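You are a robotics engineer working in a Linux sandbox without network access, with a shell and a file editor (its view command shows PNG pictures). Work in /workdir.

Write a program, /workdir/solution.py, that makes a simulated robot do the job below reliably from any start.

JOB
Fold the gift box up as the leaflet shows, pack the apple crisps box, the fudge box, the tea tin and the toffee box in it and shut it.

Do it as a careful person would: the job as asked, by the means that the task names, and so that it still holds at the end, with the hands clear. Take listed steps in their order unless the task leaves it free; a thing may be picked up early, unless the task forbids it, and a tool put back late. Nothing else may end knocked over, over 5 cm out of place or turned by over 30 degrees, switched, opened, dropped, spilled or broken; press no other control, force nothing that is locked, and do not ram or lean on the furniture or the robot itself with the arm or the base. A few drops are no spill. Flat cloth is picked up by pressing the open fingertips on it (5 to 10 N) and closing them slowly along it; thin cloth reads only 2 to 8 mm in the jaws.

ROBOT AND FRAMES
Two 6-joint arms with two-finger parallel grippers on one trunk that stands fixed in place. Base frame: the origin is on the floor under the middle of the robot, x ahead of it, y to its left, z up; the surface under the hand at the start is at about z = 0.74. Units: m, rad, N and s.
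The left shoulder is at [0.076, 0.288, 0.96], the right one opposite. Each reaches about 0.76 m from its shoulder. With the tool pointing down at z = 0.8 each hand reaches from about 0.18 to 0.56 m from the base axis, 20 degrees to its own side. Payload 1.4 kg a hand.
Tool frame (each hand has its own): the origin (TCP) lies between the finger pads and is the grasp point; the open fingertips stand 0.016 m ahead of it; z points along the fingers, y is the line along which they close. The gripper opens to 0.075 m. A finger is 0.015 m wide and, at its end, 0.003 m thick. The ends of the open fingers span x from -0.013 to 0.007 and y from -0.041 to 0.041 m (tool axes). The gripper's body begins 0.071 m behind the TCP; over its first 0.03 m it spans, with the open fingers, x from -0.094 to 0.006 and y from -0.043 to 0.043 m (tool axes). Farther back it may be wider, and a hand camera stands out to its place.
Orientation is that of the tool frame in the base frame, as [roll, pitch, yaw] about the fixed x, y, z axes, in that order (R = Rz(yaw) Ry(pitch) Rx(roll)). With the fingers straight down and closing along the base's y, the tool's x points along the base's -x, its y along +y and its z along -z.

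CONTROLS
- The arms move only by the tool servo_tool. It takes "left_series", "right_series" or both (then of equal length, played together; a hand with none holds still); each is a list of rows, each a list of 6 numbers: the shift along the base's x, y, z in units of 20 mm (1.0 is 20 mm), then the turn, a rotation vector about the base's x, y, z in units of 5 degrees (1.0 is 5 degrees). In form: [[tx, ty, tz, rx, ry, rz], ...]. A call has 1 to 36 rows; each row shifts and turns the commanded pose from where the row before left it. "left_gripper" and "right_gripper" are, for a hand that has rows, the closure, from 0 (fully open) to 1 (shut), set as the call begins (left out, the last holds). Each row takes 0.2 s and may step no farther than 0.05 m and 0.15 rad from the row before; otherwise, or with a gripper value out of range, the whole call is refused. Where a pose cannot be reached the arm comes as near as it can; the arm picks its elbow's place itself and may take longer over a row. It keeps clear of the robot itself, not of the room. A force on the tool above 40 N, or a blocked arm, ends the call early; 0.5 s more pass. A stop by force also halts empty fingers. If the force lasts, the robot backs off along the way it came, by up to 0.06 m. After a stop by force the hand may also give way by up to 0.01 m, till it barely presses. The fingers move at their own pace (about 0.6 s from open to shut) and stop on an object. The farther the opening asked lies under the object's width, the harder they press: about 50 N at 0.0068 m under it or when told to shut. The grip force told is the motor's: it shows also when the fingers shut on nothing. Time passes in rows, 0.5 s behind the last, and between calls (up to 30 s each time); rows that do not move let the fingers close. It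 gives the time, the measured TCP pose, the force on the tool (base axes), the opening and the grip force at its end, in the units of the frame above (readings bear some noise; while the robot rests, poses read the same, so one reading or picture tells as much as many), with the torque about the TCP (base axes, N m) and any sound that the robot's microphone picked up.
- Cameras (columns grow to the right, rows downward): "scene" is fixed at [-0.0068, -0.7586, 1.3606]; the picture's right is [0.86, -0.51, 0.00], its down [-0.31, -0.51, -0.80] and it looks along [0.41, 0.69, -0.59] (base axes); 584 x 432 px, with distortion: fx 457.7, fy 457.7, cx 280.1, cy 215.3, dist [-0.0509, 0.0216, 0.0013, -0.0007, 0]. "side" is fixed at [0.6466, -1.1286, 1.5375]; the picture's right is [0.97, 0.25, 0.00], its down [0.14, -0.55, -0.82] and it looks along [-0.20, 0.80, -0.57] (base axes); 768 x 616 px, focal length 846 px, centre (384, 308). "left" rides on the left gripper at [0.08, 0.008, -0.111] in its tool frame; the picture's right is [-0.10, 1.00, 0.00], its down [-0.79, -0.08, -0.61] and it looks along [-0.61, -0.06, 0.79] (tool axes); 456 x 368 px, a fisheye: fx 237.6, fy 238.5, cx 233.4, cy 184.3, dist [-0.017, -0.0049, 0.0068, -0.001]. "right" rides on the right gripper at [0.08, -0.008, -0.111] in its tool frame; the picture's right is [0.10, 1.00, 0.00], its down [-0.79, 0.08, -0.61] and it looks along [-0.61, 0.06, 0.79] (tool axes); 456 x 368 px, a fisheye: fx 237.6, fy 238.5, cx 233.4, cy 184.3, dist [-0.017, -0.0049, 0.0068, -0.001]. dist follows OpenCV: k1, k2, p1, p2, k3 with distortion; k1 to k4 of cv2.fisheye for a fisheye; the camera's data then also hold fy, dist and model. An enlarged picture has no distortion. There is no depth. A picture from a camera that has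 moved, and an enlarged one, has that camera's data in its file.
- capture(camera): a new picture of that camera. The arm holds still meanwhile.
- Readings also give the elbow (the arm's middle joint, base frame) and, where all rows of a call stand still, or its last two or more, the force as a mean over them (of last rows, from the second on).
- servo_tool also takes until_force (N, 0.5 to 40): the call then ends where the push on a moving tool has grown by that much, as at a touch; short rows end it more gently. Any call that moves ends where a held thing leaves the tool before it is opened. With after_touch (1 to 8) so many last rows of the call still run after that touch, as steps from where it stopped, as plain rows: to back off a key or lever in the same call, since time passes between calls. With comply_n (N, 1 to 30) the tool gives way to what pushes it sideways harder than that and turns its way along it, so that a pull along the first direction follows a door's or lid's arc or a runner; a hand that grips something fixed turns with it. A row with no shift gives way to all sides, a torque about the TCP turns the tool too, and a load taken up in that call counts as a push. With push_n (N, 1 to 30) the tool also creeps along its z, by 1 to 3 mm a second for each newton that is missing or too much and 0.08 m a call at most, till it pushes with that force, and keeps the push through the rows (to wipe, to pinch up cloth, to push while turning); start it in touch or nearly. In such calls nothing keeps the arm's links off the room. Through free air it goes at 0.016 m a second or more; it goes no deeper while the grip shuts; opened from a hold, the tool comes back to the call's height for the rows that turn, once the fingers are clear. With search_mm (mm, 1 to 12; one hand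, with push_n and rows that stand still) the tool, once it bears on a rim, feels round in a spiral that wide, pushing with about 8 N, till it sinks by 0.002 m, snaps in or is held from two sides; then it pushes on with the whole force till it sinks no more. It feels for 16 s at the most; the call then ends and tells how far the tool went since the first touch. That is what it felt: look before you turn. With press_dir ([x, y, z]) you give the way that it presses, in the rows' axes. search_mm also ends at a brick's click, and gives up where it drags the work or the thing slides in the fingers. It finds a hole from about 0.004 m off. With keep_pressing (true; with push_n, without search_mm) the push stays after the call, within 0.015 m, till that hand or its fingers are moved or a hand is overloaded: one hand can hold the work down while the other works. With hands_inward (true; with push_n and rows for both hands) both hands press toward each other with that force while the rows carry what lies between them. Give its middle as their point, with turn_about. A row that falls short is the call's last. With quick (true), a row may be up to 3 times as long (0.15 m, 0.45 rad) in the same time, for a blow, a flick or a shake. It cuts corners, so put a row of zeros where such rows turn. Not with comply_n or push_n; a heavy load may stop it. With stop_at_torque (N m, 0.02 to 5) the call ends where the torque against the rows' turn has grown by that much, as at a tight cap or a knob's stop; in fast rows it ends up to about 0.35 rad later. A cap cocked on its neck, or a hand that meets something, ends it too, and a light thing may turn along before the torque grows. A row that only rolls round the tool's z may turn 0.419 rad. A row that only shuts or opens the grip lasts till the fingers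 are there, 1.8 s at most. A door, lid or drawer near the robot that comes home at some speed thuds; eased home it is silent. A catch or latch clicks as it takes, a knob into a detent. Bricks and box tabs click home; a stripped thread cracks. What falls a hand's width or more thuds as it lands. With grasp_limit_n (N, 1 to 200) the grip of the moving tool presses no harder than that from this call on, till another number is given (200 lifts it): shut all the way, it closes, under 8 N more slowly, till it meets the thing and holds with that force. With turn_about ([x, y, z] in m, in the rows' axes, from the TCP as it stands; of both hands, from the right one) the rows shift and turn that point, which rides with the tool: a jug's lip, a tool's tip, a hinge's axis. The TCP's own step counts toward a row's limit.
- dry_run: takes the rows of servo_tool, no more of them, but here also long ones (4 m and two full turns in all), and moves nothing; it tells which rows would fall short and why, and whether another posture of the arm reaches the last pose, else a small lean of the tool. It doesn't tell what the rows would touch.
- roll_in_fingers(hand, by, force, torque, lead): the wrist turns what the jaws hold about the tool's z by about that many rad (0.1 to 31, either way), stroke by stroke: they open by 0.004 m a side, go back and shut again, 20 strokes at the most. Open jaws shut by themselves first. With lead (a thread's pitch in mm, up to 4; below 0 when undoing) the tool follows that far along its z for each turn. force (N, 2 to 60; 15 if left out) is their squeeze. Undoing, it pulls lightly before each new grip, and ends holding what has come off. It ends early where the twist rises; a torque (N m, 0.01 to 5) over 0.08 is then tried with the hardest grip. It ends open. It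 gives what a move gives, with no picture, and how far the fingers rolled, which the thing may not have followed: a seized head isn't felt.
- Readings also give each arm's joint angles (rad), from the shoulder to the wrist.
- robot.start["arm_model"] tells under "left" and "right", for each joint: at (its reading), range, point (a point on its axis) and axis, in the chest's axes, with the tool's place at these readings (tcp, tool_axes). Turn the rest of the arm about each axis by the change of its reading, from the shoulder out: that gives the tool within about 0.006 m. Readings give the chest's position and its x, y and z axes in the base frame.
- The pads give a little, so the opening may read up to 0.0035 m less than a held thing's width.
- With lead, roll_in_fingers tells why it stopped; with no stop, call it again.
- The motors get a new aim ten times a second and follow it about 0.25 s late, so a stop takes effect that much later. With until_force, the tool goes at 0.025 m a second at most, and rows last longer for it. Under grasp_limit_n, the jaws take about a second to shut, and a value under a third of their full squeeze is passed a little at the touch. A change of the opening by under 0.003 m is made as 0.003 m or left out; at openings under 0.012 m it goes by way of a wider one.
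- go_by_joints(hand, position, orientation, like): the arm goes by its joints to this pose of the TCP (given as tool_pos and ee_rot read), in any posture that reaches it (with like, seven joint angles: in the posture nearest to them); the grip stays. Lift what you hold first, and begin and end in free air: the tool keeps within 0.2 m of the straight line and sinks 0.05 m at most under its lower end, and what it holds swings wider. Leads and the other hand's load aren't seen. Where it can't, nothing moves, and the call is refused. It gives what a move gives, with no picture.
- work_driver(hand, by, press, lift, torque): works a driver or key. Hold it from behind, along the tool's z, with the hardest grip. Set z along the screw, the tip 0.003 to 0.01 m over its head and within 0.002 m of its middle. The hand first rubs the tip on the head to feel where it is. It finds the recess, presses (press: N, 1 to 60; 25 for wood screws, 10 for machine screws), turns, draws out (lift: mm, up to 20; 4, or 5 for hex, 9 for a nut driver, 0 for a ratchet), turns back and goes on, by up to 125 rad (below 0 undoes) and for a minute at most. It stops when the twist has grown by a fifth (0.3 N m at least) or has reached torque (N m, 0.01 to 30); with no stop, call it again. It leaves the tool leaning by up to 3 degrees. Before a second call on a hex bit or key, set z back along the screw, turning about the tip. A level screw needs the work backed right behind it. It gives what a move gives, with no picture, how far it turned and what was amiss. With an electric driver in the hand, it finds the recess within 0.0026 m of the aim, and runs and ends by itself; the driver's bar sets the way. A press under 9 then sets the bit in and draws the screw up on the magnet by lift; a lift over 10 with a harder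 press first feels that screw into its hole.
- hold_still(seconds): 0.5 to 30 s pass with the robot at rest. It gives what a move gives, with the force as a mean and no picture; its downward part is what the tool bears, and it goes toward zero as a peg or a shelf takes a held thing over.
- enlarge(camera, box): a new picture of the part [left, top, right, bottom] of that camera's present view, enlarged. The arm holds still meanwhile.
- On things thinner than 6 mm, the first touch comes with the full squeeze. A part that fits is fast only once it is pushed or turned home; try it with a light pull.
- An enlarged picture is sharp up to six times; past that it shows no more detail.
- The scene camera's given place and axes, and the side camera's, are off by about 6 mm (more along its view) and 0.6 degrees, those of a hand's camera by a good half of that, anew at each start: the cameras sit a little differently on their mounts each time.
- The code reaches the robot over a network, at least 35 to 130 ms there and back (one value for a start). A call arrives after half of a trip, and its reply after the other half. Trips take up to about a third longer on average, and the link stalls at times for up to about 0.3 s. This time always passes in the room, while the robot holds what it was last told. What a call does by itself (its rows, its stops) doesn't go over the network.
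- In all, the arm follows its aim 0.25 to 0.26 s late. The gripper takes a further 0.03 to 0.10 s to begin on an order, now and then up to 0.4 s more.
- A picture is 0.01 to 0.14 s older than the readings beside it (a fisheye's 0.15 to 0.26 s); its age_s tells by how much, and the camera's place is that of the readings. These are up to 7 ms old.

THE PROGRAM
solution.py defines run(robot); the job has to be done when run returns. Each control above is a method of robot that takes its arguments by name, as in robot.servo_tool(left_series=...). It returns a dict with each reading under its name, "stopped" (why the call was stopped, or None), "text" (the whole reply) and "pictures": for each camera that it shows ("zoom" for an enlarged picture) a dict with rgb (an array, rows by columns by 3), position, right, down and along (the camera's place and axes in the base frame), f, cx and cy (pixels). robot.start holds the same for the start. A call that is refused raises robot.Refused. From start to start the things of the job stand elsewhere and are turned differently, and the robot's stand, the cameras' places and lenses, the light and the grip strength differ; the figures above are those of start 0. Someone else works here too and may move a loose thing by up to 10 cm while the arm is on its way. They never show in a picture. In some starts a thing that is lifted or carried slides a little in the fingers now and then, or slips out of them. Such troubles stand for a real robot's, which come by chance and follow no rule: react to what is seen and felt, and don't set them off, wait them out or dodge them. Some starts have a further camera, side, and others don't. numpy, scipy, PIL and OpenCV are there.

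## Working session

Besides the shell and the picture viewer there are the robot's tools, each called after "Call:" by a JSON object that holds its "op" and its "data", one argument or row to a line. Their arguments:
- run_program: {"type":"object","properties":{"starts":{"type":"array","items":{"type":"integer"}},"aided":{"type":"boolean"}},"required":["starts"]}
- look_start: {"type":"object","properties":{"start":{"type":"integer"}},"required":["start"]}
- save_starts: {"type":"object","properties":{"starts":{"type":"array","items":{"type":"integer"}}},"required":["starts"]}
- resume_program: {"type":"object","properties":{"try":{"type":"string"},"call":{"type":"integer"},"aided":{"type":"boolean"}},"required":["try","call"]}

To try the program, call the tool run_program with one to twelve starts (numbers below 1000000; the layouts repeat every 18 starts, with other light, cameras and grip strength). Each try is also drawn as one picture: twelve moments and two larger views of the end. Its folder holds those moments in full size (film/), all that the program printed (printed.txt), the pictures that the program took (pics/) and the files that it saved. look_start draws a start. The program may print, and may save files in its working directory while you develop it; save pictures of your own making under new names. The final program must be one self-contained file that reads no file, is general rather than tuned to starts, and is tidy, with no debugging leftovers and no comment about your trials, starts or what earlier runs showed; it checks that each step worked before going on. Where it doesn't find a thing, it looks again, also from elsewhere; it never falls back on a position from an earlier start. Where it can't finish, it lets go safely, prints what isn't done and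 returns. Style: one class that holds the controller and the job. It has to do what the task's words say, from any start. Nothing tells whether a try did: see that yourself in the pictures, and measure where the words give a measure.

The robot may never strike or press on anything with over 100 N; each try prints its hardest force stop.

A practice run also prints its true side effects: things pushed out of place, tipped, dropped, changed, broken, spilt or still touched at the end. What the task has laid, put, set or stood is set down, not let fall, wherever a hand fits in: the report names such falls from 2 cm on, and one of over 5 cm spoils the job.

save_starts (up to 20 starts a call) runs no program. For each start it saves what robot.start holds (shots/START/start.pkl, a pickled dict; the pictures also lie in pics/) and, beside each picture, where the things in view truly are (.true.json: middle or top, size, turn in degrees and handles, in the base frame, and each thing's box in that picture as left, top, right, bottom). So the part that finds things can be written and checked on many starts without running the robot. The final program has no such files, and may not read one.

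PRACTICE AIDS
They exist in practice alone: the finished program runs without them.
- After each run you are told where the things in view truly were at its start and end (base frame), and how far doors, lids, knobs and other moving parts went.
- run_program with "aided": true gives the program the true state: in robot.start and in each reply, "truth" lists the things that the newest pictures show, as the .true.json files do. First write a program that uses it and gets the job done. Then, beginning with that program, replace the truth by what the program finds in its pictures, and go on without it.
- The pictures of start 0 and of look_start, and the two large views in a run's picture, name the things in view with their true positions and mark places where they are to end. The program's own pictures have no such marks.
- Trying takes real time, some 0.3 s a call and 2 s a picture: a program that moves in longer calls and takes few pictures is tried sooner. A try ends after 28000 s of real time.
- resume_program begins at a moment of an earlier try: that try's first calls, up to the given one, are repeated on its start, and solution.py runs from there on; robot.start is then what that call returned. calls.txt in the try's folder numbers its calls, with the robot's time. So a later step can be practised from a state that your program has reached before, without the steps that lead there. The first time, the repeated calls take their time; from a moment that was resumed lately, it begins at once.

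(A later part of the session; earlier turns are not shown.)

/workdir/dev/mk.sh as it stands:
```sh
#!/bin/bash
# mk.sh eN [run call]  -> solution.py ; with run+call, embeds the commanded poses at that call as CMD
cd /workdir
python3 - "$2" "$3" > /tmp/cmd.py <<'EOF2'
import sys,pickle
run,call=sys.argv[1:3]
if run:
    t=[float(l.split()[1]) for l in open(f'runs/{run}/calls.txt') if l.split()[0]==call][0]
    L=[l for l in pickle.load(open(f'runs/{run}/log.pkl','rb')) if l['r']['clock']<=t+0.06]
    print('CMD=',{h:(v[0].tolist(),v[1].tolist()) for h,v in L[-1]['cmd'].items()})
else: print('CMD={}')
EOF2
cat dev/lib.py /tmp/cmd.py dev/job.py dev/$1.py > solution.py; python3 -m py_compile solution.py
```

```bash
cd /workdir; cat src/p2_vision.py; cat src/dev_base.py; cat src/mk.sh
```

```text
    # ---------------------------------------------------------------- cameras

    def look(self, camera):
        self.reply = self.robot.hold_still(seconds=0.5)
        return self.view(camera, self.robot.capture(camera=camera)['pictures'][camera])

    def view(self, camera, picture):
        """A picture just taken, white-balanced, with the camera's place as the robot gives it."""
        view = dict(picture, camera=camera)
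        place = np.array(view['position']) * 1000 - TABLE
        axes = np.array([view['right'], view['down'], view['along']]).T
        if camera in SIDE:
            tip, tool = view['reading'] = self.reading(camera)
            place, axes = tool.T @ (place - tip), tool.T @ axes
        view['mount'] = place, axes
        colour = cv2.GaussianBlur(view['rgb'].astype(np.float32), (0, 0), 0.7) + 8
        light = colour.mean(axis=2)
        grey = (colour.min(axis=2) > 0.75 * colour.max(axis=2)) & (light > 70) & (light < 245)
        if grey.any():
            colour /= np.median(colour[grey] / light[grey, None], axis=0)
        rows, columns = np.indices(light.shape)
        if view.get('model') == 'fisheye':
            light[np.hypot(columns - view['cx'], rows - view['cy']) > view['f']] = 0
        view.update(colour=colour, light=light, tint=np.log(colour[..., 0] / colour[..., 2]))
        return view

    def eye(self, view, errors=None):
        """The true pose of the camera that took a picture."""
        place, axes = view['mount']
        if view['camera'] not in SIDE:
            errors = self.scene_error if errors is None else errors
            return place + errors[:3], spin(errors[3:]) @ axes
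        errors = self.errors[view['camera']] if errors is None else errors
        tip, tool = self.truly(view['camera'], view['reading'], errors)
        return tip + tool @ (place + errors[12:15]), tool @ spin(errors[15:]) @ axes

    @staticmethod
    def project(view, eye, points):
        x, y, z = np.moveaxis((points - eye[0]) @ eye[1], -1, 0)
        if view.get('model') == 'fisheye':
            radius = np.hypot(x, y) + 1e-9
            angle = np.arctan2(radius, z)
            scale = angle * np.polyval([*view['dist'][::-1], 1], np.minimum(angle, 1.3) ** 2) / radius
            x, y = x * scale, y * scale
        else:
            k1, k2, p1, p2, k3 = view.get('dist', np.zeros(5))
            x, y = x / np.maximum(z, 1), y / np.maximum(z, 1)
            square = np.minimum(x * x + y * y, 1)
            scale = 1 + square * (k1 + square * (k2 + square * k3)) + 2 * p1 * y + 2 * p2 * x
            x, y = x * scale + p2 * square, y * scale + p1 * square
        return np.stack([view['cx'] + view['f'] * x, view['cy'] + view.get('fy', view['f']) * y], -1) - 0.5

    @staticmethod
    def sample(picture, pixels):
        return map_coordinates(picture, [pixels[..., 1], pixels[..., 0]], order=1)

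    # ---------------------------------------------------------------- finding the box

    @staticmethod
    def frames(box, folds):
        """For each half panel, the matrix and shift that take it from the flat blank into the world."""
        heading, halves = turn(Z, box[2]), []
        for side in (1, -1):
            frames = {}
            for name, (parent, point, axis, _) in PANELS.items():
                if parent is None:
                    frames[name] = heading * [1, side, 1], np.r_[box[:2], 0]
                    continue
                matrix, shift = frames[parent]
                fold = turn(axis, folds.get(name if name in ACROSS else (name, side), 0))
                crease = np.r_[point, CARD / 2]
                frames[name] = matrix @ fold, shift + matrix @ (crease - fold @ crease)
            halves += frames.values()
        return np.array([half[0] for half in halves]), np.array([half[1] for half in halves])

    @staticmethod
    def placed(frames, halves, points):
        return np.einsum('nij,nj->ni', frames[0][halves], points) + frames[1][halves]

    @staticmethod
    def silhouette(shape, *faces):
        mask = np.zeros(shape, np.uint8)
        for face in faces:
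            for half in range(2 * len(PANELS)):
                cv2.fillPoly(mask, [np.int32(np.clip(face[RIM_HALF == half], -2000, 2000) * 8)], 1, shift=3)
        return mask

    def search(self, views, yaws):
        """Roughly where the box is, by sliding its outline over plan views of the table."""
        cell, reach = 6, 64
        grid = np.stack(np.meshgrid(np.arange(0, 900, cell), np.arange(-600, 600, cell), [0]), -1)[:, :, 0]
        scores = np.zeros((len(yaws),) + grid.shape[:2])
        for view in views:
            eye = self.eye(view)
            pixels = self.project(view, eye, grid)
            tint, lit = self.sample(view['tint'], pixels), self.sample(view['light'], pixels) > 60
            green = self.sample(np.log(view['colour'][..., 1] / view['colour'][..., 2]), pixels)
            card = (tint > 0.22) & (green > 0.45 * tint) & (green < 0.9 * tint)
            plan = np.float32(lit * (1.0 * card - (np.abs(tint) < 0.15)))
            for score, yaw in zip(scores, yaws):
                rim = self.placed(self.frames([*self.box[:2], yaw], self.folds), RIM_HALF, RIM) - eye[0]
                shadow = eye[0] + rim * eye[0][2] / np.maximum(-rim[:, 2:], 20)
                mask = self.silhouette((2 * reach + 1,) * 2, (shadow[:, :2] - self.box[:2]) / cell + reach)
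                pattern = np.float32(2.0 * mask - cv2.dilate(mask, np.ones((13, 13))))
                score += cv2.filter2D(plan, -1, pattern, borderType=cv2.BORDER_CONSTANT)
        best, row, column = np.unravel_index(scores.argmax(), scores.shape)
        return np.r_[grid[row, column, :2], yaws[best]].astype(float)

    def edges(self, view, eye, frames, reach):
        """Points of the box's outline, their outward normals and the card's edge as seen near each."""
        low, high, ahead = (self.project(view, eye, self.placed(frames, RIM_HALF, RIM + shift))
                            for shift in (0, Z * CARD, RIM_ALONG))
        mask = np.float32(self.silhouette(view['light'].shape, low, high))
        normal = (ahead - low)[:, ::-1] * [1, -1]
        length = np.linalg.norm(normal, axis=1, keepdims=True) + 1e-9
        normal /= length
        normal[self.sample(mask, (low + high) / 2 + normal * 5) > 0.5] *= -1
        upper = np.sum((high - low) * normal, axis=1, keepdims=True) > 0
        pixels = np.where(upper, high, low)
        free = self.sample(mask, pixels[:, None] + normal[:, None] * [[2], [4], [7]]).max(axis=1) < 0.5
        steps = np.arange(-reach - 2, reach + 2.01, 0.5)
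        line = pixels[:, None] + normal[:, None] * steps[:, None]
        tint, light = self.sample(view['tint'], line), self.sample(view['light'], line)
        lit = (light[:, 8:] > 0.6 * light[:, :-8]) & (light[:, :-8] > 40)
        drop = (0.3 * (tint[:, :-8] - tint[:, 8:]) + tint[:, 2:-6] - tint[:, 6:-2]) * lit
        drop *= np.abs(tint[:, 8:]) < 0.6 * tint[:, :-8]
        best = np.clip(drop.argmax(axis=1), 1, drop.shape[1] - 2)
        before, peak, after = (drop[np.arange(len(best)), best + step] for step in (-1, 0, 1))
        offset = steps[4:-4][best] + 0.25 * (before - after) / (before - 2 * peak + after - 1e-9)
        usable = free & RIM_STRAIGHT & (length[:, 0] > 0.15)
        found = usable & (peak > 0.17) & (peak >= before) & (peak >= after)
        seen = pixels + normal * offset[:, None]
        return RIM_HALF[found], (RIM + upper * Z * CARD)[found], normal[found], seen[found]

    def align(self, views, box, start, spread, eye_spread, loose=()):
        """Fit the box's place, the loose folds and the cameras' poses to the edges in the pictures.

        Returns them with the number of edge points that agree and the covariance of the fit."""
        eyes = [self.eye(view) for view in views]
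        spreads = np.r_[spread, [12] * len(loose), np.tile(np.repeat(eye_spread, 3), len(views))]

        def unpack(values):
            change = values * spreads
            folds = {**start, **{key: start.get(key, 0) + more for key, more in zip(loose, change[3:])}}
            moved = [(eye[0] + error[:3], spin(error[3:]) @ eye[1])
                     for eye, error in zip(eyes, change[3 + len(loose):].reshape(-1, 6))]
            return box + change[:3], folds, moved

        def misses(values):
            place, folds, moved = unpack(values)
            frames = self.frames(place, folds)
            return np.concatenate([np.sum((self.project(view, eye, self.placed(frames, halves, points)) - seen)
                                          * normal, axis=1)
                                   for view, eye, (halves, points, normal, seen) in zip(views, moved, marks)])

        values = np.zeros(len(spreads))
        for reach in (24, 16, 10, 6, 4, 3, 3):
            place, folds, moved = unpack(values)
            marks = [self.edges(view, eye, self.frames(place, folds), reach) for view, eye in zip(views, moved)]
            miss = left = misses(values)
            slopes = np.array([misses(values + nudge) - miss for nudge in np.eye(len(values)) * 0.01]) / 0.01
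            for scale in np.geomspace(reach / 2, max(0.6, reach / 8), 8):
                weighted = slopes / (1 + (left / scale) ** 2) / (2.5 * scale) ** 2
                covariance = np.linalg.inv(weighted @ slopes.T + np.eye(len(values)))
                step = -covariance @ (weighted @ miss + values)
                left = miss + step @ slopes
            values = values + step
        return (*unpack(values), int(np.sum(np.abs(left) < 1)), covariance * np.outer(spreads, spreads))

    def resect(self, view):
        """Find the camera's pose in the box's frame from the flat blank. Returns whether enough of it shows."""
        box = self.search([view], self.box[2] + np.arange(-16, 17, 2))
        _, _, ((place, axes),), count, covariance = self.align([view], box, {}, [0.001] * 3, [30, 0.1])
        heading = turn(Z, box[2])
        view['seen from'] = heading.T @ (place - np.r_[box[:2], 0]), heading.T @ axes
        floor = np.diag(np.repeat([0.8, 0.003], 3) ** 2)
        view['weight'] = np.linalg.cholesky(np.linalg.inv(covariance[3:, 3:] / 2 + floor)).T
        return count > 100

    def adjust(self, views):
        """Fit the arms' and cameras' errors and the box's place to resected views. Returns each one's misfit."""
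        spreads = np.r_[ARM_ERRORS, ARM_ERRORS, SCENE_ERRORS, 100, 100, 20]

        def unpack(values):
            left, right, scene, box = np.split(values * spreads, [18, 36, 42])
            return {'left': left, 'right': right, 'scene': scene}, self.box + box

        def misses(values):
            errors, box = unpack(values)
            heading, rows = turn(Z, box[2]), []
            for view in views:
                place, axes = self.eye(view, errors[view['camera']])
                seen = np.r_[box[:2], 0] + heading @ view['seen from'][0], heading @ view['seen from'][1]
                rows.append(view['weight'] @ np.r_[seen[0] - place, between(axes, seen[1])])
            return np.concatenate(rows + [values])

        fit = least_squares(misses, np.zeros(len(spreads)), loss='soft_l1', f_scale=2.5, ftol=1e-4)
        errors, self.box = unpack(fit.x)
        self.scene_error = errors.pop('scene')
        self.errors = errors
        return np.linalg.norm(fit.fun[:-len(spreads)].reshape(-1, 6), axis=1)

    # ---------------------------------------------------------------- finding the items

    @staticmethod
    def coloured(view, name):
        """The pixels that have an item's colour."""
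        _, (low, high), strong = ITEMS[name]
        hue, saturation, _ = np.moveaxis(cv2.cvtColor(view['colour'] / 255, cv2.COLOR_RGB2HSV), -1, 0)
        mask = np.uint8(((hue - low) % 360 < high - low) & (saturation > strong) & (view['light'] > 25))
        return cv2.morphologyEx(mask, cv2.MORPH_CLOSE, np.ones((3, 3)))

    def spot(self, view, name):
        """An item's x, y and heading in a picture, and the misfit of its outline as a share of its size."""
        size, mask = ITEMS[name][0], self.coloured(view, name)
        eye, directions = self.eye(view), arc(np.arange(0, 360, 15))
        grid = np.mgrid[100:850:10, -700:700:10, 15:16].reshape(3, -1).T
        pixels = self.project(view, eye, grid)

        def misses(values):
            corners = (CUBE * size) @ turn(Z, values[2]).T + [values[0], values[1], 0]
            return np.r_[(self.project(view, eye, corners) @ directions).max(axis=0) + values[3] - extent, values[3]]

        best = None, np.inf
        for contour in cv2.findContours(mask, cv2.RETR_EXTERNAL, cv2.CHAIN_APPROX_NONE)[0]:
            if cv2.contourArea(cv2.convexHull(contour)) < 40:
                continue
            extent = (contour[:, 0] @ directions).max(axis=0) + 0.5
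            distance = np.linalg.norm(pixels - contour[:, 0].mean(axis=0), axis=1)
            x, y, _ = grid[distance.argmin()]
            if distance.min() > 12 or abs(misses([x, y, 0, 0]).mean()) > 0.7 * extent.mean():
                continue
            fit = min((least_squares(misses, [x, y, heading, 0], max_nfev=15) for heading in (0, 45, 90, 135)),
                      key=lambda trial: trial.cost)
            misfit = np.sqrt(np.mean(fit.fun ** 2)) / extent.mean()
            if misfit < best[1]:
                best = fit.x[:3], misfit
        return best


# ======================================================================== DEV ONLY
import pickle, base64, traceback
STATE = None  # STATE_HERE


class Counter:
    def __init__(s, robot, n=0):
        s._r, s.n, s.start, s.Refused, s.log = robot, n, robot.start, robot.Refused, []

    truth = []

    def __getattr__(s, name):
        def call(**k):
            s.n += 1
            try:
                r = getattr(s._r, name)(**k)
            except s.Refused as e:
                print('  !! refused', s.n, name, str(e)[:200])
                raise
            if r.get('stopped') or 'out of reach' in r['text']:
                print('  !! call', s.n, name, r.get('stopped'), [l[:260] for l in r['text'].split('\n') if 'out of reach' in l][:1])
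            if 'truth' in r: s.truth = r['truth'] or s.truth
            s.log.append((s.n, name, {a: b for a, b in r.items() if a != 'pictures'}))
            return r
        return call


KEEP = 'errors scene_error command adrift box first_place folds items ears gauge cams anchor'.split()


class Dev(GiftBoxJob):
    verbose = True

    def __init__(s, robot):
        st = pickle.loads(base64.b64decode(STATE)) if STATE else {}
        super().__init__(Counter(robot, st.pop('n', 0)))
        s.gauge = None
        s.cams = {c: {k: (v.shape if k == 'rgb' else v) for k, v in p.items()} for c, p in robot.start['pictures'].items()}
        s.__dict__.update(st)

    def mark(s, tag):
        print('== %s  call %d  t=%.0f' % (tag, s.robot.n, s.reply['clock']))
        pickle.dump(dict({k: getattr(s, k) for k in KEEP}, n=s.robot.n), open('state_%d.pkl' % s.robot.n, 'wb'))
        pickle.dump(s.robot.log, open('log.pkl', 'wb'))

    def truth(s, r=None):
        return {t['name'].replace('gift box ', ''): t for t in s.robot.truth}

    def true_box(s, T):
        b = T['gift box']
        p = np.array([b['centre'][0] * 1000, b['centre'][1] * 1000, (b['yaw'] + 270) % 360 - 180])
        if s.gauge is None:
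            s.gauge = p.copy(), s.box.copy()
        a, e = s.gauge
        return np.r_[e[:2] + turn(Z, e[2] - a[2])[:2, :2] @ (p - a)[:2], p[2] + e[2] - a[2]]

    def angles(s, T):
        ab = lambda n: ''.join(w[0] for w in n.split()) if n != 'lid' else n
        return ' '.join('%s=%.0f' % (ab(k), t['now']) for k, t in T.items() if 'now' in t and abs(t['now']) > 1.5)

    def peek(s, tag='', at=(0, 0, 30), size=400):
        cam = 'side' if 'side' in s.cams else 'scene'
        c = s.cams[cam]
        d = (s.world(at) + TABLE) / 1000 - c['position']
        z = d @ c['along']
        H, W = c['rgb'][:2]
        x, y, w = c['cx'] + c['f'] * (d @ c['right']) / z, c['cy'] + c['f'] * (d @ c['down']) / z, c['f'] * size / 2000 / z
        r = s.robot.enlarge(camera=cam, box=[int(max(0, x - w)), int(max(0, y - w * H / W)), int(min(W, x + w)), int(min(H, y + w * H / W))])
        T = s.truth(r)
        print('  [%d] %s: %s' % (s.robot.n, tag, s.angles(T)), *(['| err %.0f %.0f %.1f' % tuple(s.true_box(T) - s.box), 'tilt', T['gift box']['tilt']] if 'gift box' in T else []),
              'gaps %.1f %.1f' % (s.gap('left'), s.gap('right')))
        cv2.imwrite('peek_%03d.jpg' % s.robot.n, list(r['pictures'].values())[0]['rgb'][..., ::-1])

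    def tell(s, tag, hand, part=(0, 0, 0)):
        print('    %s %s tip' % (tag, hand[0]), np.round(s.tip(hand, part), 1), 'F', np.round(s.axes().T @ s.reply[hand + '_wrist_force'], 1), 'gap %.1f' % s.gap(hand))

    def survey(s):
        super().survey()
        s.gauge = None
        s.peek('surveyed')

    def adjust(s, views):
        m = super().adjust(views)
        print('  adjust', len(views), np.round(s.box, 1), np.round(m, 1))
        return m

    def report(s, views, f, loose):
        sd = np.sqrt(np.diag(f[4]))
        T = s.truth()
        print('  [%d] fit' % s.robot.n, ''.join(v['camera'][0] for v in views), 'n', f[3], '%.0f %.0f %.1f' % tuple(f[0]), 'moved %.0f %.0f %.1f' % tuple(f[0] - s.box),
              ' '.join('%s=%.0f(%.0f)' % (k if type(k) is str else k[0] + '%+d' % k[1], f[1][k], e) for k, e in zip(loose, sd[3:])),
              *(['| err %.1f %.1f %.1f' % tuple(s.true_box(T) - f[0]), s.angles(T)] if 'gift box' in T else []))
        for v, e in zip(views, f[2]):
            im = np.ascontiguousarray(v['rgb'].copy())
            fr = s.frames(f[0], f[1])
            for pts, col in ((s.project(v, e, s.placed(fr, RIM_HALF, RIM))[::2], (255, 0, 255)), (s.edges(v, e, fr, 3)[3], (0, 255, 0))):
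                for q in pts:
                    if abs(q).max() < 2000:
                        cv2.circle(im, (int(q[0] + .5), int(q[1] + .5)), 0, col, -1)
            cv2.imwrite('fit_%03d_%s.png' % (s.robot.n, v['camera']), im[..., ::-1])
        pickle.dump(([{k: x for k, x in v.items() if k not in ('colour', 'light', 'tint')} for v in views], s.box, s.folds, loose), open('views_%03d.pkl' % s.robot.n, 'wb'))

    def sight(s, name, views):
        m = super().sight(name, views)
        T = s.truth().get(name)
        print('  [%d] sight %s misfit %.3f' % (s.robot.n, name, m), np.round(s.items.get(name, 0)), *(['true', T['centre'], T['yaw'], T['tilt']] if T else []), 'gaps %.1f %.1f' % (s.gap('left'), s.gap('right')))
        return m

    def go(s, *steps):
        try:
            for step in steps:
                name, *args = (step,) if type(step) is str else step
                getattr(s, name)(*args)
                s.mark(step)
        except Exception:
            print(traceback.format_exc()[-500:])
            pickle.dump(s.robot.log, open('log.pkl', 'wb'))
            s.peek('failed')

#!/bin/bash
# usage: mk.sh                     -> final solution.py
#        mk.sh "steps" [run call]  -> dev solution.py running these steps (python tuple text), optionally from a saved state
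cd /workdir
cat src/p[0-9]*_*.py > build.py
python3 - "$@" <<'PY'
import sys,base64,ast,re
s=open('build.py').read(); a=sys.argv[1:]
if a:
    d=open('src/dev_base.py').read()
    if len(a)>1: d=d.replace('STATE = None','STATE = %r'%base64.b64encode(open(f'runs/{a[1]}/state_{a[2]}.pkl','rb').read()))
    s=re.sub(r'^(\s*)#D ',r'\1',s,flags=re.M)
    s+=d+open('src/dev_more.py').read()+'\n\ndef run(robot):\n    Dev(robot).go(%s)\n'%a[0]
else: s=re.sub(r'^\s*#D .*\n','',s,flags=re.M)
ast.parse(s); open('solution.py','w').write(s)
PY
python3 -m pyflakes build.py 2>/dev/null
```

```bash
cd /workdir; for s in 0 1 3 5 12; do echo "== start $s"; sed -n '/== front_wall/,/== prepare_sides/p' runs/090_start$s/printed.txt | cut -c1-210; done
```

```text
== start 0
== front_wall  call 286  t=528
  [289] fit l n 218 448 -14 -20.5 moved 6 1 -0.9 back=42(0) | err -4.5 -2.6 -0.5 lbe=89 lfe=-37 bw=42 fw=85
  [295] stroke: lbe=89 bw=68 lfe=-37 fw=84 rbe=92 | err -1 -1 0.9 tilt 0 gaps 2.0 27.6
  [298] fit r n 291 413 -1 1.5 moved -2 -1 1.5 back=68(0) | err 0.8 -0.4 -0.5 lbe=89 bw=68 lfe=-37 rbe=92 fw=84
  [307] stroke: rbe=90 rfe=-37 bw=92 lfe=-37 lbe=89 | err 0 -3 -1.1 tilt 1 gaps 26.0 2.0
  [310] fit l n 129 416 -4 1.1 moved 1 -4 1.1  | err -0.9 1.3 -2.2 rbe=90 rfe=-37 bw=92 lfe=-37 fw=84
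  [315] tucked: rbe=89 lfe=4 fw=92 rfe=-36 low=-2 lbe=89 bw=92 | err 2 -1 -3.2 tilt 1 gaps 0.0 2.4
  [319] fit l n 137 424 0 -6.8 moved 8 5 -7.9  | err 3.3 -0.7 -0.3 rbe=84 rfe=-36 bw=92 fw=85 lfe=4
  [324] tucked: rbe=84 lfe=172 rfe=-36 lbe=89 fw=90 | err 2 -3 -0.3 tilt 0 gaps 4.4 2.0
  [328] fit l n 268 427 3 -6.0 moved 3 2 0.8  | err -1.1 -4.8 -1.0 rbe=84 rfe=-36 bw=92 fw=82
  [332] under: rbe=84 row=9 rfe=-37 bw=92 | err -1 -6 -1.0 tilt 9 gaps 55.6 2.4
  [335] side up: rbe=85 liw=7 row=3 lwt=8 low=20 rfe=-36 lfe=90 | err -0 -3 -1.0 tilt 3 gaps 55.6 2.0
  [339] kinked: rbe=83 lwt=103 liw=9 lfe=90 lbe=89 rfe=-36 | err -0 -3 -1.0 tilt 0 gaps 2.4 2.4
  [341] raised: rbe=84 lwt=12 liw=-2 lfe=90 low=82 lbe=89 llw=-3 | err -2 -4 -0.0 tilt 1 gaps 2.4 2.4
  [344] side free: rbe=84 rfe=-36 lwt=44 lfe=90 | err -2 -4 -0.0 tilt 1 gaps 37.2 2.4
  [347] fit l n 201 425 -2 -6.7 moved -0 -2 -0.6 back=92(0) | err -1.5 -1.6 0.6 rbe=84 lfe=90 rfe=-36 lwt=44
  [358] fit r n 146 426 -2 -8.6 moved 1 -1 -2.0  | err -2.8 -0.8 0.6 lbe=90 low=38 lfe=90 lwt=44 bw=92 rfe=-36 fw=85 lid=-3
  [363] tucked: lbe=93 rfe=172 low=38 lfe=90 lwt=44 rbe=82 fw=92 | err -6 2 -1.4 tilt 0 gaps 2.0 4.8
  [367] fit r n 274 421 -1 -9.7 moved -5 2 -1.1  | err -0.5 0.7 -0.3 lbe=93 low=38 lfe=90 lwt=44 bw=92 fw=83 lid=-4
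  [371] under: lbe=92 low=38 lfe=90 lwt=44 bw=92 | err -0 1 -0.3 tilt 6 gaps 2.0 56.0
  [374] side up: lbe=93 low=38 riw=12 lfe=90 lwt=44 rwt=14 row=18 bw=91 | err -1 0 -0.3 tilt 1 gaps 2.4 56.0
  [378] kinked: lbe=93 rwt=93 riw=18 row=2 low=38 lfe=90 lwt=44 rfe=90 rbe=84 | err -2 0 -1.3 tilt 0 gaps 2.0 2.8
  [380] raised: lbe=93 rwt=4 low=38 rfe=90 lfe=90 row=86 lwt=44 rbe=89 | err -3 1 -1.3 tilt 0 gaps 2.0 2.4
  [383] side free: lbe=93 low=38 lfe=90 lwt=44 riw=4 rwt=33 bw=91 | err -2 0 -1.3 tilt 0 gaps 2.0 37.2
== prepare_sides  call 383  t=688
== start 1
== front_wall  call 349  t=590
  [352] fit l n 202 412 3 -21.9 moved 4 5 0.3 back=43(0) | err -3.7 -1.7 -0.6 lbe=89 bw=42 lfe=-37 fw=84
  [358] stroke: lbe=96 bw=80 lfe=-37 fw=84 rbe=89 | err -12 13 -6.5 tilt 0 gaps 2.1 28.1
  [361] fit r n 256 404 12 -6.4 moved -11 12 -6.4 back=80(0) | err -0.8 0.6 -0.1 lbe=96 bw=80 lfe=-37 rbe=89 fw=84
  [370] stroke: rbe=86 rfe=-37 bw=92 lfe=-37 lbe=94 | err -4 6 -3.5 tilt 1 gaps 26.0 2.1
  [373] fit l n 116 411 4 -2.6 moved -4 4 -2.6  | err 1.0 1.2 -0.9 rbe=86 rfe=-37 bw=92 lfe=-37 fw=84
  [378] tucked: rbe=86 lfe=172 low=-2 rfe=-37 lbe=94 fw=90 | err 1 -2 0.1 tilt 1 gaps 4.6 2.1
  [382] fit l n 232 414 6 -2.3 moved 3 1 0.3  | err -2.5 -3.1 -0.2 rbe=86 rfe=-37 bw=92 fw=82
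  [386] under: rbe=86 row=9 low=-2 rfe=-37 bw=92 | err -2 -4 -0.2 tilt 9 gaps 56.0 2.1
  [389] side up: rbe=86 liw=8 row=3 lwt=9 rfe=-37 low=20 lfe=90 | err -1 -2 -0.2 tilt 3 gaps 56.1 2.1
  [393] kinked: rbe=84 lwt=109 liw=3 lfe=90 lbe=94 rfe=-37 | err -2 -3 -1.2 tilt 0 gaps 2.2 2.2
  [395] raised: rbe=85 lwt=14 liw=-2 lfe=90 low=80 lbe=94 llw=-2 | err -3 -4 -0.2 tilt 1 gaps 2.2 2.1
  [398] side free: rbe=85 rfe=-37 lwt=48 bw=92 | err -3 -3 -0.2 tilt 2 gaps 37.1 2.1
  [401] fit l n 173 413 6 -3.2 moved 0 3 -0.8 back=94(0) | err -3.5 -5.3 0.6 rbe=85 lfe=90 rfe=-37 lwt=48
  [412] fit r n 130 404 3 -1.0 moved -9 -3 2.1  | err 1.8 2.3 -0.5 lbe=87 low=35 lfe=90 lwt=47 llw=-2 bw=90 rfe=-37 fw=84 lid=-2
  [417] tucked: lbe=90 rfe=172 low=35 lfe=90 lwt=47 rbe=84 fw=90 | err -1 4 -2.5 tilt 0 gaps 2.1 3.9
  [421] fit r n 252 404 7 -3.4 moved 0 4 -2.4  | err -1.5 1.3 -0.1 lbe=90 low=35 lfe=90 lwt=47 bw=90 fw=82 lid=-3
  [425] under: lbe=90 low=35 lfe=90 lwt=47 bw=90 | err -2 1 -0.1 tilt 6 gaps 2.0 55.9
  [428] side up: lbe=90 low=35 riw=7 lfe=90 lwt=47 rwt=8 row=25 bw=89 | err -1 2 -0.1 tilt 1 gaps 2.0 55.9
  [432] kinked: lbe=89 rwt=93 riw=17 low=35 row=2 lfe=90 lwt=47 rfe=91 rbe=84 | err -1 1 -0.1 tilt 0 gaps 2.0 2.8
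  [434] raised: lbe=90 rwt=6 low=35 rfe=91 row=85 lfe=90 lwt=47 rbe=89 | err -2 2 -0.1 tilt 0 gaps 2.0 2.2
  [437] side free: lbe=90 low=35 lfe=90 lwt=47 riw=3 rwt=35 bw=89 | err -2 2 -0.1 tilt 0 gaps 2.0 37.2
== prepare_sides  call 437  t=733
== start 3
== front_wall  call 357  t=624
  [360] fit l n 188 417 -0 -19.7 moved 5 3 -0.0 back=43(0) | err -3.8 -2.8 -0.0 lbe=88 bw=42 lfe=-37 fw=85
  [366] stroke: lbe=93 bw=80 lfe=-37 fw=85 rbe=91 | err -6 4 -1.7 tilt 0 gaps 2.2 28.2
  [369] fit r n 316 410 4 -2.3 moved -5 4 -2.3 back=80(0) | err -1.4 0.4 0.5 lbe=93 bw=80 lfe=-37 rbe=91 rfe=-37
  [378] stroke: rbe=88 row=2 rfe=-37 bw=92 lfe=-37 lbe=92 | err -8 4 0.3 tilt 2 gaps 26.0 2.2
  [381] fit l n 107 409 2 1.6 moved -6 2 1.6  | err -1.7 2.3 -1.4 rbe=88 row=2 rfe=-37 lfe=-37 bw=92 fw=85
  [386] tucked: rbe=88 lfe=5 fw=89 rfe=-37 low=-2 lbe=92 | err 2 -3 -2.4 tilt 1 gaps 0.0 2.2
  [390] fit l n 133 412 -0 -2.3 moved 2 -2 -4.0  | err 1.1 0.5 0.6 rbe=87 rfe=-37 bw=92 lfe=5 fw=85
  [395] tucked: rbe=87 lfe=172 low=-2 rfe=-37 lbe=92 fw=90 | err 1 -1 0.6 tilt 1 gaps 4.3 2.2
  [399] fit l n 251 414 1 -1.9 moved 2 1 0.4  | err -1.0 -2.6 0.2 rbe=87 rfe=-37 bw=92 fw=82
  [403] under: rbe=87 row=10 low=-2 rfe=-38 bw=92 | err -2 -5 0.2 tilt 10 gaps 56.1 2.2
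  [406] side up: rbe=87 liw=7 row=4 lwt=8 low=19 rfe=-38 lfe=90 | err -0 -2 0.2 tilt 4 gaps 56.1 2.2
  [410] kinked: lwt=104 rbe=85 liw=8 lfe=90 lbe=92 rfe=-38 | err -1 -3 0.2 tilt 0 gaps 2.2 2.2
  [412] raised: lwt=10 rbe=87 low=82 lfe=90 lbe=92 llw=-3 | err -2 -4 1.2 tilt 1 gaps 2.2 2.2
  [415] side free: rbe=87 rfe=-38 lwt=42 bw=92 | err -3 -2 1.2 tilt 1 gaps 37.2 2.2
  [418] fit l n 201 412 -6 -1.6 moved -0 -4 0.3 back=92(0) | err -2.3 1.5 0.9 rbe=86 lfe=90 rfe=-38 lwt=42
  [429] fit r n 139 406 -7 -0.8 moved -6 -1 0.9  | err 2.0 -0.0 0.0 lbe=89 low=39 lfe=90 lwt=42 bw=92 rfe=-38 fw=85 lid=-4
  [434] tucked: lbe=92 rfe=172 low=39 lfe=90 lwt=42 rbe=84 fw=92 | err -3 3 -2.0 tilt 0 gaps 2.2 4.3
  [438] fit r n 271 404 -5 -3.4 moved -2 2 -2.6  | err -1.5 0.9 0.6 lbe=92 low=39 lfe=90 lwt=42 bw=92 fw=82 lid=-5
  [442] under: lbe=92 low=39 lfe=90 lwt=42 bw=92 | err -2 2 0.6 tilt 6 gaps 2.2 55.8
  [445] side up: lbe=92 low=39 riw=9 lfe=90 lwt=42 rwt=11 row=20 bw=92 | err -1 1 0.6 tilt 1 gaps 2.2 56.1
  [449] kinked: lbe=91 rwt=93 riw=18 low=39 lfe=90 lwt=42 rfe=91 rbe=87 | err -2 0 0.6 tilt 0 gaps 2.2 2.8
  [451] raised: lbe=92 rwt=4 low=39 rfe=91 lfe=90 row=86 lwt=42 rbe=89 | err -3 1 -0.4 tilt 0 gaps 2.2 2.2
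  [454] side free: lbe=92 low=39 lfe=90 lwt=42 riw=4 rwt=33 bw=92 | err -2 2 0.6 tilt 0 gaps 2.2 37.2
== prepare_sides  call 454  t=782
== start 5
== front_wall  call 274  t=509
  [277] fit l n 181 425 -11 -19.2 moved 8 2 0.0 back=44(0) | err -8.1 -1.1 -0.2 lbe=88 bw=43 lfe=-38 fw=87
  [283] stroke: lbe=88 bw=81 lfe=-38 fw=86 | err 7 -7 1.6 tilt 0 gaps 1.9 28.2
  [286] fit r n 296 421 -6 2.5 moved 6 -6 2.5 back=81(0) | err 0.2 -0.6 -0.9 lbe=88 bw=81 lfe=-38 rfe=-38 rbe=92
  [295] stroke: rbe=90 rfe=-38 bw=92 lfe=-38 fw=86 | err 4 -8 -0.4 tilt 1 gaps 25.9 2.2
  [298] fit l n 162 416 -6 -0.3 moved 1 -6 -0.3  | err 2.0 -1.4 -0.2 rbe=90 rfe=-38 bw=92 lfe=-38 fw=86
  [303] tucked: rbe=90 lfe=5 fw=95 rfe=-36 lbe=87 bw=92 | err 2 -2 -1.2 tilt 0 gaps 0.0 2.2
  [307] fit l n 131 421 -4 -4.3 moved 5 2 -4.0  | err 1.7 -1.3 -0.1 rbe=87 rfe=-36 bw=92 lfe=5 fw=87
  [312] tucked: rbe=92 lfe=50 lbe=87 rfe=-36 | err -4 -12 3.9 tilt 0 gaps 0.0 2.2
  [316] fit l n 133 417 -15 0.3 moved -3 -10 4.5  | err 0.1 -1.2 -0.7 rbe=92 rfe=-36 bw=92 lfe=12 fw=87
  [321] tucked: rbe=95 lfe=146 lbe=87 rfe=-36 bw=92 | err -5 -6 2.3 tilt 0 gaps 0.0 2.2
Traceback (most recent call last):
  File "solution.py", line 1576, in go
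    getattr(s, name)(*args)
    ~~~~~~~~~~~~~~~~^^^^^^^
  File "solution.py", line 1146, in prepare_sides
    self.tuck_front_ear(hand)
    ~~~~~~~~~~~~~~~~~~~^^^^^^
  File "solution.py", line 1064, in tuck_front_ear
    raise RuntimeError('a front ear could not be folded in')
RuntimeError: a front ear could not be folded in

  [323] failed: rbe=95 lfe=86 rfe=-37 lbe=87 bw=92 | err -6 -5 2.3 tilt 0 gaps 33.9 2.2
== start 12
== front_wall  call 319  t=566
  [322] fit l n 175 421 -3 -20.0 moved 9 1 0.2 back=42(0) | err -7.5 -0.1 -0.6 lbe=87 bw=42 lfe=-38 fw=86
  [328] stroke: lbe=92 bw=80 lfe=-38 fw=86 | err -1 1 -1.7 tilt 0 gaps 2.0 28.1
  [331] fit r n 295 413 1 -1.6 moved -2 1 -1.6 back=80(0) | err 0.9 -0.7 -0.1 lbe=92 bw=80 lfe=-38 rbe=90 rfe=-38
  [340] stroke: rbe=90 row=2 rfe=-38 bw=92 lbe=91 lfe=-38 | err -2 1 0.3 tilt 2 gaps 26.0 2.2
  [343] fit l n 92 414 -2 3.2 moved -1 -2 3.2  | err -1.0 2.8 -2.9 rbe=90 row=2 rfe=-38 lfe=-38 bw=92 fw=86
  [348] tucked: rbe=90 lfe=5 fw=89 rfe=-38 low=-2 lbe=91 bw=92 | err 2 -0 -4.9 tilt 1 gaps 0.0 2.2
  [352] fit l n 122 415 -3 -1.1 moved 1 -1 -4.3  | err 1.8 0.8 -0.6 rbe=89 row=2 rfe=-38 bw=92 lfe=5 fw=87
  [357] tucked: rbe=90 lfe=172 rfe=-38 lbe=91 fw=91 | err -0 -6 1.4 tilt 0 gaps 2.8 2.2
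  [361] fit l n 122 414 -9 1.2 moved -1 -6 2.3  | err 0.4 0.1 -0.9 rbe=90 rfe=-38 bw=92 fw=85 lfe=92
  [366] tucked: rbe=90 lfe=172 fw=91 rfe=-38 lbe=91 bw=92 | err -1 0 -0.9 tilt 0 gaps 5.9 2.2
  [370] fit l n 240 414 -7 0.7 moved -0 2 -0.5  | err -0.4 -2.3 -0.4 rbe=90 rfe=-38 bw=92 fw=82
  [374] under: rbe=90 row=8 rfe=-39 bw=92 | err -0 -3 -0.4 tilt 8 gaps 55.4 2.2
  [377] side up: rbe=90 liw=7 row=3 lwt=8 rfe=-38 low=22 bw=92 | err 1 -0 -0.4 tilt 3 gaps 55.6 2.2
  [381] kinked: lwt=107 rbe=89 liw=6 lfe=96 lbe=91 rfe=-38 | err -0 -2 -0.4 tilt 0 gaps 2.2 2.2
  [383] raised: lwt=8 rbe=90 low=86 lfe=96 lbe=91 llw=-4 | err -0 -2 -0.4 tilt 1 gaps 2.2 2.2
  [386] side free: rbe=90 rfe=-38 lwt=40 bw=92 | err -0 0 -0.4 tilt 1 gaps 37.1 2.2
  [389] fit l n 213 412 -12 0.6 moved -0 -0 -0.2 back=92(0) | err 0.1 0.5 -0.3 rbe=90 lfe=96 rfe=-38 lwt=40 bw=92
  [400] fit r n 123 418 -9 -2.4 moved 5 3 -3.0  | err -2.1 -2.6 1.7 lbe=91 low=41 lfe=96 lwt=40 bw=92 rfe=-38 fw=87 lid=-2
  [405] tucked: lbe=92 rfe=172 low=41 lfe=96 lwt=40 rbe=87 fw=91 | err -4 -1 0.7 tilt 0 gaps 2.2 4.7
  [409] fit r n 280 414 -10 -1.3 moved -4 -2 1.1  | err -0.1 1.1 -0.4 lbe=92 low=41 lfe=96 lwt=40 bw=92 fw=82 lid=-2
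  [413] under: lbe=92 low=41 lfe=96 lwt=40 bw=92 | err -0 1 -0.4 tilt 6 gaps 2.2 55.7
  [416] side up: lbe=92 low=41 riw=7 lfe=96 lwt=40 rwt=8 row=26 bw=92 | err 0 1 -0.4 tilt 0 gaps 2.2 55.8
  [420] kinked: lbe=92 rwt=106 riw=5 low=41 lfe=96 lwt=40 rfe=91 rbe=88 | err 0 1 -0.4 tilt 0 gaps 2.2 2.2
  [422] raised: lbe=92 rwt=12 riw=-2 low=41 rfe=91 lfe=96 lwt=40 row=82 rbe=89 | err 0 1 -0.4 tilt 0 gaps 2.2 2.2
  [425] side free: lbe=92 low=41 lfe=96 lwt=40 rwt=44 bw=92 | err 0 1 -0.4 tilt 0 gaps 2.2 37.1
== prepare_sides  call 425  t=746
```

```bash
cd /workdir; cat dev/rd3.py; cat dev/mont.py; cat dev/kin.py | head -80
```

```text
"""rd3.py run c0 c1 [hand]: measured poses in the true box frame (nearest truth)"""
import sys,pickle,glob; sys.path[:0]=['/workdir']
import numpy as np
from build import *
run,c0,c1=sys.argv[1],int(sys.argv[2]),int(sys.argv[3]); hands=sys.argv[4:] or SIDE
st=sorted(glob.glob(f'runs/{run}/state_*.pkl'))
if st: S=pickle.load(open(st[0],'rb'))
else:
    import re,base64; S=pickle.loads(base64.b64decode(eval(re.search(r'STATE = (b.*?)  #',open(f'runs/{run}/solution.py').read()).group(1))))
j=GiftBoxJob.__new__(GiftBoxJob); j.__dict__.update(S); a,e=S['gauge']
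log=pickle.load(open(f'runs/{run}/log.pkl','rb')); T={}
for n,name,r in log:
    for t in (r.get('truth') or []) if name in('capture','enlarge') else []:
        if t['name']=='gift box':
            p=np.array([t['centre'][0]*1000,t['centre'][1]*1000,(t['yaw']+270)%360-180]); T[n]=np.r_[e[:2]+turn(Z,e[2]-a[2])[:2,:2]@(p-a)[:2],p[2]+e[2]-a[2]]
for n,name,r in log:
    if c0<=n<=c1 and 'left_tool_pos' in r:
        j.reply=r; j.box=T[min(T,key=lambda k:abs(k-n-0.4))]
        for h in hands:
            z=-j.axes().T@j.pose(h)[1][:,2]
            print(n,h[0],'tip',j.tip(h).round(1),'palm',j.tip(h,PALM_EDGE).round(1),'lean %.0f %.0f'%(np.degrees(np.arctan2(z[0],np.hypot(z[1],z[2]))),np.degrees(np.arctan2(z[1],z[2]))),'F',np.round(j.axes().T@r[h+'_wrist_force']),'gap %.1f %.0fN'%(j.gap(h),r[h+'_grip_force']),'CLICK' if 'click' in r['text'] else '')
from PIL import Image
import sys
def mont(files,out,cols=3,scale=1.0,crop=None):
    ims=[Image.open(f).convert('RGB') for f in files]
    if crop: ims=[i.crop(crop) for i in ims]
    w=max(i.width for i in ims);h=max(i.height for i in ims)
    w2,h2=int(w*scale),int(h*scale)
    rows=(len(ims)+cols-1)//cols
    M=Image.new('RGB',(w2*cols,h2*rows))
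    for k,i in enumerate(ims):
        M.paste(i.resize((int(i.width*scale),int(i.height*scale)),Image.LANCZOS),((k%cols)*w2,(k//cols)*h2))
    M.save(out)
if __name__=='__main__':
    mont(sys.argv[4:],sys.argv[1],int(sys.argv[2]),float(sys.argv[3]))
"""kinematic dry run: no contact, no vision. usage: kin.py layout step..."""
import sys,pickle,re,traceback; sys.path[:0]=['/workdir','/workdir/dev']
import numpy as np
from build import *
from lay import L
NAMES=['fing','fwide','palm','motor','cam','stick','W','J5','J5b','link4','fore']; RAD=np.array([8,8,10,29,17,10,35,42,30,35,35])
def cloud(h,pose,gap):
    seg=np.linspace; P,ax,(p,R)=GiftBoxJob.links(h,GiftBoxJob.solve(h,pose)[0]); t=lambda v:p+(np.array(v)-[0,0,16])@R.T; y=gap/2
    parts=[t(np.r_[seg([0,y,10],[0,y+12,-60],5),seg([0,-y,10],[0,-y-12,-60],5)]),t(np.r_[seg([-15,y+3,-15],[-80,y+12,-60],5),seg([-15,-y-3,-15],[-80,-y-12,-60],5)]),
      t([[x,y,-78] for x in(-83,-57,-31,-5) for y in(-32,0,32)]),t(seg([-44,0,-100],[-44,0,-150],3)),t([[80,y,z] for y in(-8,8) for z in(-111,-125)]),t(seg([0,0,-115],[60,0,-120],4)),
      [P[4]],seg(P[4],P[4]-ax[4]*60,3)[1:],seg(P[4],P[4]+ax[4]*30,2)[1:],seg(P[4],P[3],3)[1:],seg(P[3],P[2],8)[1:]]
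    return np.concatenate(parts),np.concatenate([[i]*len(x) for i,x in enumerate(parts)])
class R:
    class Refused(Exception): pass
    def __init__(s,k):
        s.start=pickle.load(open(f'/workdir/shots/{k}/start.pkl','rb')); s.r={a:b for a,b in s.start.items() if a!='pictures'}; s.t=0; s.n=0
    def servo_tool(s,**k):
        s.n+=1; j=s.job; n=max(len(k.get(h+'_series',[])) for h in SIDE); s.t+=n*.2+.5; worst=(999,); hit=(999,); low=0
        for h in SIDE:
            if h+'_gripper' in k: s.r[h+'_opening']=max((1-k[h+'_gripper'])*.075,s.card(h)/1000)
        where=' '.join(f.name+':%d'%f.lineno for f in traceback.extract_stack() if 'build' in f.filename and f.name not in('play','move','travel','grip'))
        for i in range(n):
            for h in SIDE:
                if h+'_series' in k:
                    row=np.array(k[h+'_series'][i])
                    if np.linalg.norm(row[:3])*20>50 or np.radians(np.linalg.norm(row[3:])*5)>.15: print('ROW TOO LONG',where,row.round(1))
                    s.r[h+'_tool_pos']=np.array(s.r[h+'_tool_pos'])+row[:3]*.02; s.r[h+'_ee_rot']=(Rotation.from_rotvec(np.radians(row[3:]*5))*Rotation.from_euler('xyz',s.r[h+'_ee_rot'])).as_euler('xyz')
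            j.reply=s.r; C={h:cloud(h,j.reading(h),s.r[h+'_opening']*1000) for h in SIDE}
            (a,ia),(b,ib)=C.values(); d=np.linalg.norm(a[:,None]-b[None],axis=2)-RAD[ia][:,None]-RAD[ib][None]; x,y=np.unravel_index(d.argmin(),d.shape); worst=min(worst,(round(d.min()),NAMES[ia[x]],NAMES[ib[y]],i))
            if j.folds.get('back',0)>15 and 'swing' not in where:
                pts=j.placed(j.frames(j.box,j.folds),RIM_HALF,RIM); sel=np.isin(RIM_HALF%len(PANELS),[3,4,5]); pts=pts[sel]
                for h in SIDE:
                    if h+'_series' in k:
                        a,ia=C[h]; d=np.linalg.norm(a[:,None]-pts[None],axis=2).min(1)-RAD[ia]; hit=min(hit,(round(d.min()),h,NAMES[ia[d.argmin()]],i))
            low=min([low]+[j.room(h,j.reading(h)).min() for h in SIDE])
        if worst[0]<s.lim: print('  arms',worst,where)
        if hit[0]<3: print('  lid',hit,where)
        if low<-.035: print('  room %.2f'%low,where)
        if j.leant[0]>s.lean: print('  leant %.0f'%j.leant[0],j.leant[1],where)
        j.leant=(0,''); return dict(s.r,stopped=None,text='click')
    def card(s,h):
        st=[f.name for f in traceback.extract_stack()]
        return 7 if 'tuck_front_ear' in st else 9 if 'roll_sides' in st else 43 if 'pick' in st or 'stow' in st else 2.3
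    def go_by_joints(s,**k): return dict(s.r,stopped=None,text='')
    lim=45; lean=7
class K(GiftBoxJob):
    leant=(0,'')
    def locate(s,*a,loose=()):
        s.robot.t+=.5
        for k in loose: s.folds.setdefault(k,0)
    def share_seen(s,*a): return 1
    def look(s,c): return None
    def follow(s,h): pass
    def loaded(s,h,p,*a,**k): return super().loaded(h,p,*a,**k) if 'L' in sys.argv else s.reachable(h,p)
    def sight(s,n,v): return .02
    def reachable(s,h,p):
        q=super().reachable(h,p); s.leant=max(s.leant,(np.degrees(np.linalg.norm(between(p[1],q[1]))),h)); return q
def job(k):
    r=R(k); j=r.job=K(r); j.box=np.array(L[k][0])*[1000,1000,1]; j.first_place=j.box.copy(); j.items={n:np.array(t)*[1000,1000,1] for n,t in zip(ITEMS,L[k][1])}
    for h in SIDE: j.rest(h)
    return j
if __name__=='__main__':
    show=sys.argv[2].split(',')
    for k in map(int,sys.argv[1].split(',')):
        j=job(k); print('#### start',k,j.box)
        for st in ['clear_table','back_ears','back_wall','front_wall','prepare_sides','roll_sides','pack_items','shut_lid']:
            j.robot.lim,j.robot.lean=(45,7) if st in show else (-99,999)
            getattr(j,st)()
            if st in show: print('==',st,j.robot.n,'t=%.0f'%j.robot.t,j.box.round())
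            if st==show[-1]: break
```

```bash
cd /workdir; python3 dev/mont.py /tmp/m.jpg 3 0.7 runs/090_start0/peek_315.jpg runs/090_start5/peek_303.jpg runs/090_start5/peek_312.jpg runs/090_start5/peek_321.jpg runs/090_start1/peek_378.jpg runs/090_start12/peek_357.jpg; python3 dev/rd3.py 090_start0 310 325; python3 dev/rd3.py 090_start5 298 322 left
```

```text
311 l tip [-122.7  125.9   87.7] palm [-107.   162.5  160.8] lean 11 22 F [-1. -0.  1.] gap 44.8 0N 
311 r tip [ 22.1 -97.3  30.1] palm [ -36.1 -100.5   89.5] lean -40 -3 F [ 0. -0. 11.] gap 2.0 50N 
312 l tip [-73.7 111.   38.4] palm [-69.8 143.3 115. ] lean 3 19 F [-2.  2.  1.] gap 44.4 0N 
312 r tip [ 22.2 -98.9  30.2] palm [ -36.1 -101.3   89.5] lean -40 -2 F [ 0. -0. 11.] gap 2.4 50N 
313 l tip [-74.3  94.2  38.7] palm [-72.4 127.4 115. ] lean 2 19 F [ 0.  2. -1.] gap 33.2 0N 
313 r tip [ 21.1 -96.9  30.2] palm [ -37.3 -100.2   89.4] lean -40 -3 F [ 2.  0. 10.] gap 2.4 49N 
314 l tip [-70.6  68.9  40.4] palm [-71.7 104.9 115.4] lean -1 22 F [ 2.  0. -0.] gap 0.0 35N 
314 r tip [ 21.1 -97.   30.2] palm [ -37.3 -100.1   89.4] lean -40 -3 F [ 0. -1. 11.] gap 2.4 50N 
316 l tip [-62.   80.6  92. ] palm [-63.4 117.3 166.7] lean -1 22 F [-0.  1. -1.] gap 34.0 0N 
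316 r tip [ 21.3 -97.3  30.1] palm [ -37.1 -100.3   89.3] lean -40 -3 F [ 1. -0. 10.] gap 2.4 50N 
317 l tip [-147.   108.9  127.9] palm [-135.1  146.7  201.1] lean 9 23 F [-1.  1. -0.] gap 75.2 0N 
317 r tip [  21.2 -101.    30. ] palm [ -36.6 -109.1   89.2] lean -40 -7 F [ 1. -1. 10.] gap 2.4 50N 
318 l tip [-146.9  109.   127.9] palm [-135.   146.9  201.1] lean 9 23 F [ 0.  1. -0.] gap 75.2 0N 
318 r tip [  21.2 -101.    30. ] palm [ -36.6 -109.1   89.2] lean -40 -7 F [ 1. -1. 10.] gap 2.4 50N 
320 l tip [-125.5  132.8   88. ] palm [-108.3  168.9  161. ] lean 12 22 F [-3. -1.  0.] gap 44.8 0N 
320 r tip [  21.2 -101.    30. ] palm [ -36.6 -109.1   89.2] lean -40 -7 F [ 1. -1. 11.] gap 2.4 50N 
321 l tip [-60.5 118.6  43.4] palm [-60.  150.  120.5] lean 1 18 F [-3.  4.  0.] gap 44.8 0N 
321 r tip [  21.3 -101.7   30. ] palm [ -36.6 -109.6   89.2] lean -40 -7 F [ 1. -1. 13.] gap 2.4 51N 
322 l tip [-57.4  96.5  42.8] palm [-57.3 130.9 118.6] lean 0 20 F [0. 2. 0.] gap 34.0 0N 
322 r tip [ 22.  -99.7  30. ] palm [ -35.9 -107.6   89.2] lean -40 -7 F [ 0. -2. 11.] gap 2.4 50N 
323 l tip [-64.1  90.7  43.5] palm [-65.3 123.6 119.9] lean -1 19 F [1. 5. 1.] gap 4.4 50N 
323 r tip [  21.9 -100.7   30.1] palm [ -36.  -108.4   89.3] lean -40 -7 F [-1. -2. 12.] gap 2.0 50N 
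325 l tip [-55.9  88.8  88. ] palm [-56.3 124.5 163.2] lean -0 21 F [-3.  0. -0.] gap 33.6 0N 
325 r tip [  21.9 -100.6   30.1] palm [ -36.  -108.3   89.3] lean -40 -7 F [ 1. -1. 11.] gap 2.0 50N 
299 l tip [-121.3  132.    88.2] palm [-104.8  168.3  161.2] lean 11 22 F [0. 0. 1.] gap 44.5 0N 
300 l tip [-69.5 133.8  45.5] palm [-66.9 161.7 123.9] lean 2 15 F [-3. 10.  9.] gap 44.2 0N 
301 l tip [-73.3 125.   43.5] palm [-71.1 150.7 122.6] lean 2 14 F [-6. 10.  5.] gap 34.2 0N 
302 l tip [-69.2  75.5  40.8] palm [-69.8 110.5 116.3] lean -0 21 F [ 1. -0.  0.] gap 0.0 44N 
304 l tip [-59.6  84.1  91. ] palm [-59.6 120.8 165.6] lean 0 22 F [-1. -0. -2.] gap 33.9 0N 
305 l tip [-136.3  121.   127.4] palm [-121.8  157.9  200.5] lean 10 23 F [ 0. -0.  0.] gap 74.9 0N 
306 l tip [-136.3  121.1  127.4] palm [-121.8  158.   200.5] lean 10 23 F [ 1. -1. -0.] gap 74.9 0N 
308 l tip [-123.3  131.6   88.9] palm [-106.1  167.7  161.9] lean 12 22 F [-2.  1.  0.] gap 45.1 0N 
309 l tip [-69.4 135.9  46. ] palm [-67.2 163.4 124.5] lean 2 15 F [-3.  9.  8.] gap 44.8 0N 
310 l tip [-51.2 147.2  45.2] palm [-48.7 171.1 124.9] lean 2 13 F [-2.  9.  6.] gap 33.9 0N 
311 l tip [-56.4 122.8  44.2] palm [-55.1 149.8 122.9] lean 1 15 F [4. 5. 5.] gap 0.0 45N 
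313 l tip [-45.8 103.9  92.8] palm [-43.2 139.  168.2] lean 2 21 F [ 0.  0. -1.] gap 33.9 0N 
314 l tip [-110.1  150.6  127.3] palm [-90.4 185.2 200.4] lean 13 21 F [-1. -0. -1.] gap 74.9 0N 
315 l tip [-110.1  150.6  127.3] palm [-90.4 185.2 200.4] lean 13 21 F [-1.  0.  1.] gap 74.9 0N 
317 l tip [-122.4  131.7   88.6] palm [-105.7  167.8  161.6] lean 12 22 F [-1.  0.  1.] gap 44.8 0N 
318 l tip [-69.7 134.8  46.3] palm [-66.9 163.1 124.6] lean 2 16 F [-5. 11.  8.] gap 44.5 0N 
319 l tip [-54.3 137.8  45.8] palm [-51.6 162.4 125.3] lean 2 13 F [-1.  9.  7.] gap 33.6 0N 
320 l tip [-50.7 101.6  47. ] palm [-51.5 132.2 124.4] lean -1 17 F [2. 5. 5.] gap 0.0 45N 
322 l tip [-45.7  92.9  90.3] palm [-44.1 128.6 165.5] lean 1 21 F [ 1. -1. -2.] gap 33.9 0N 
```

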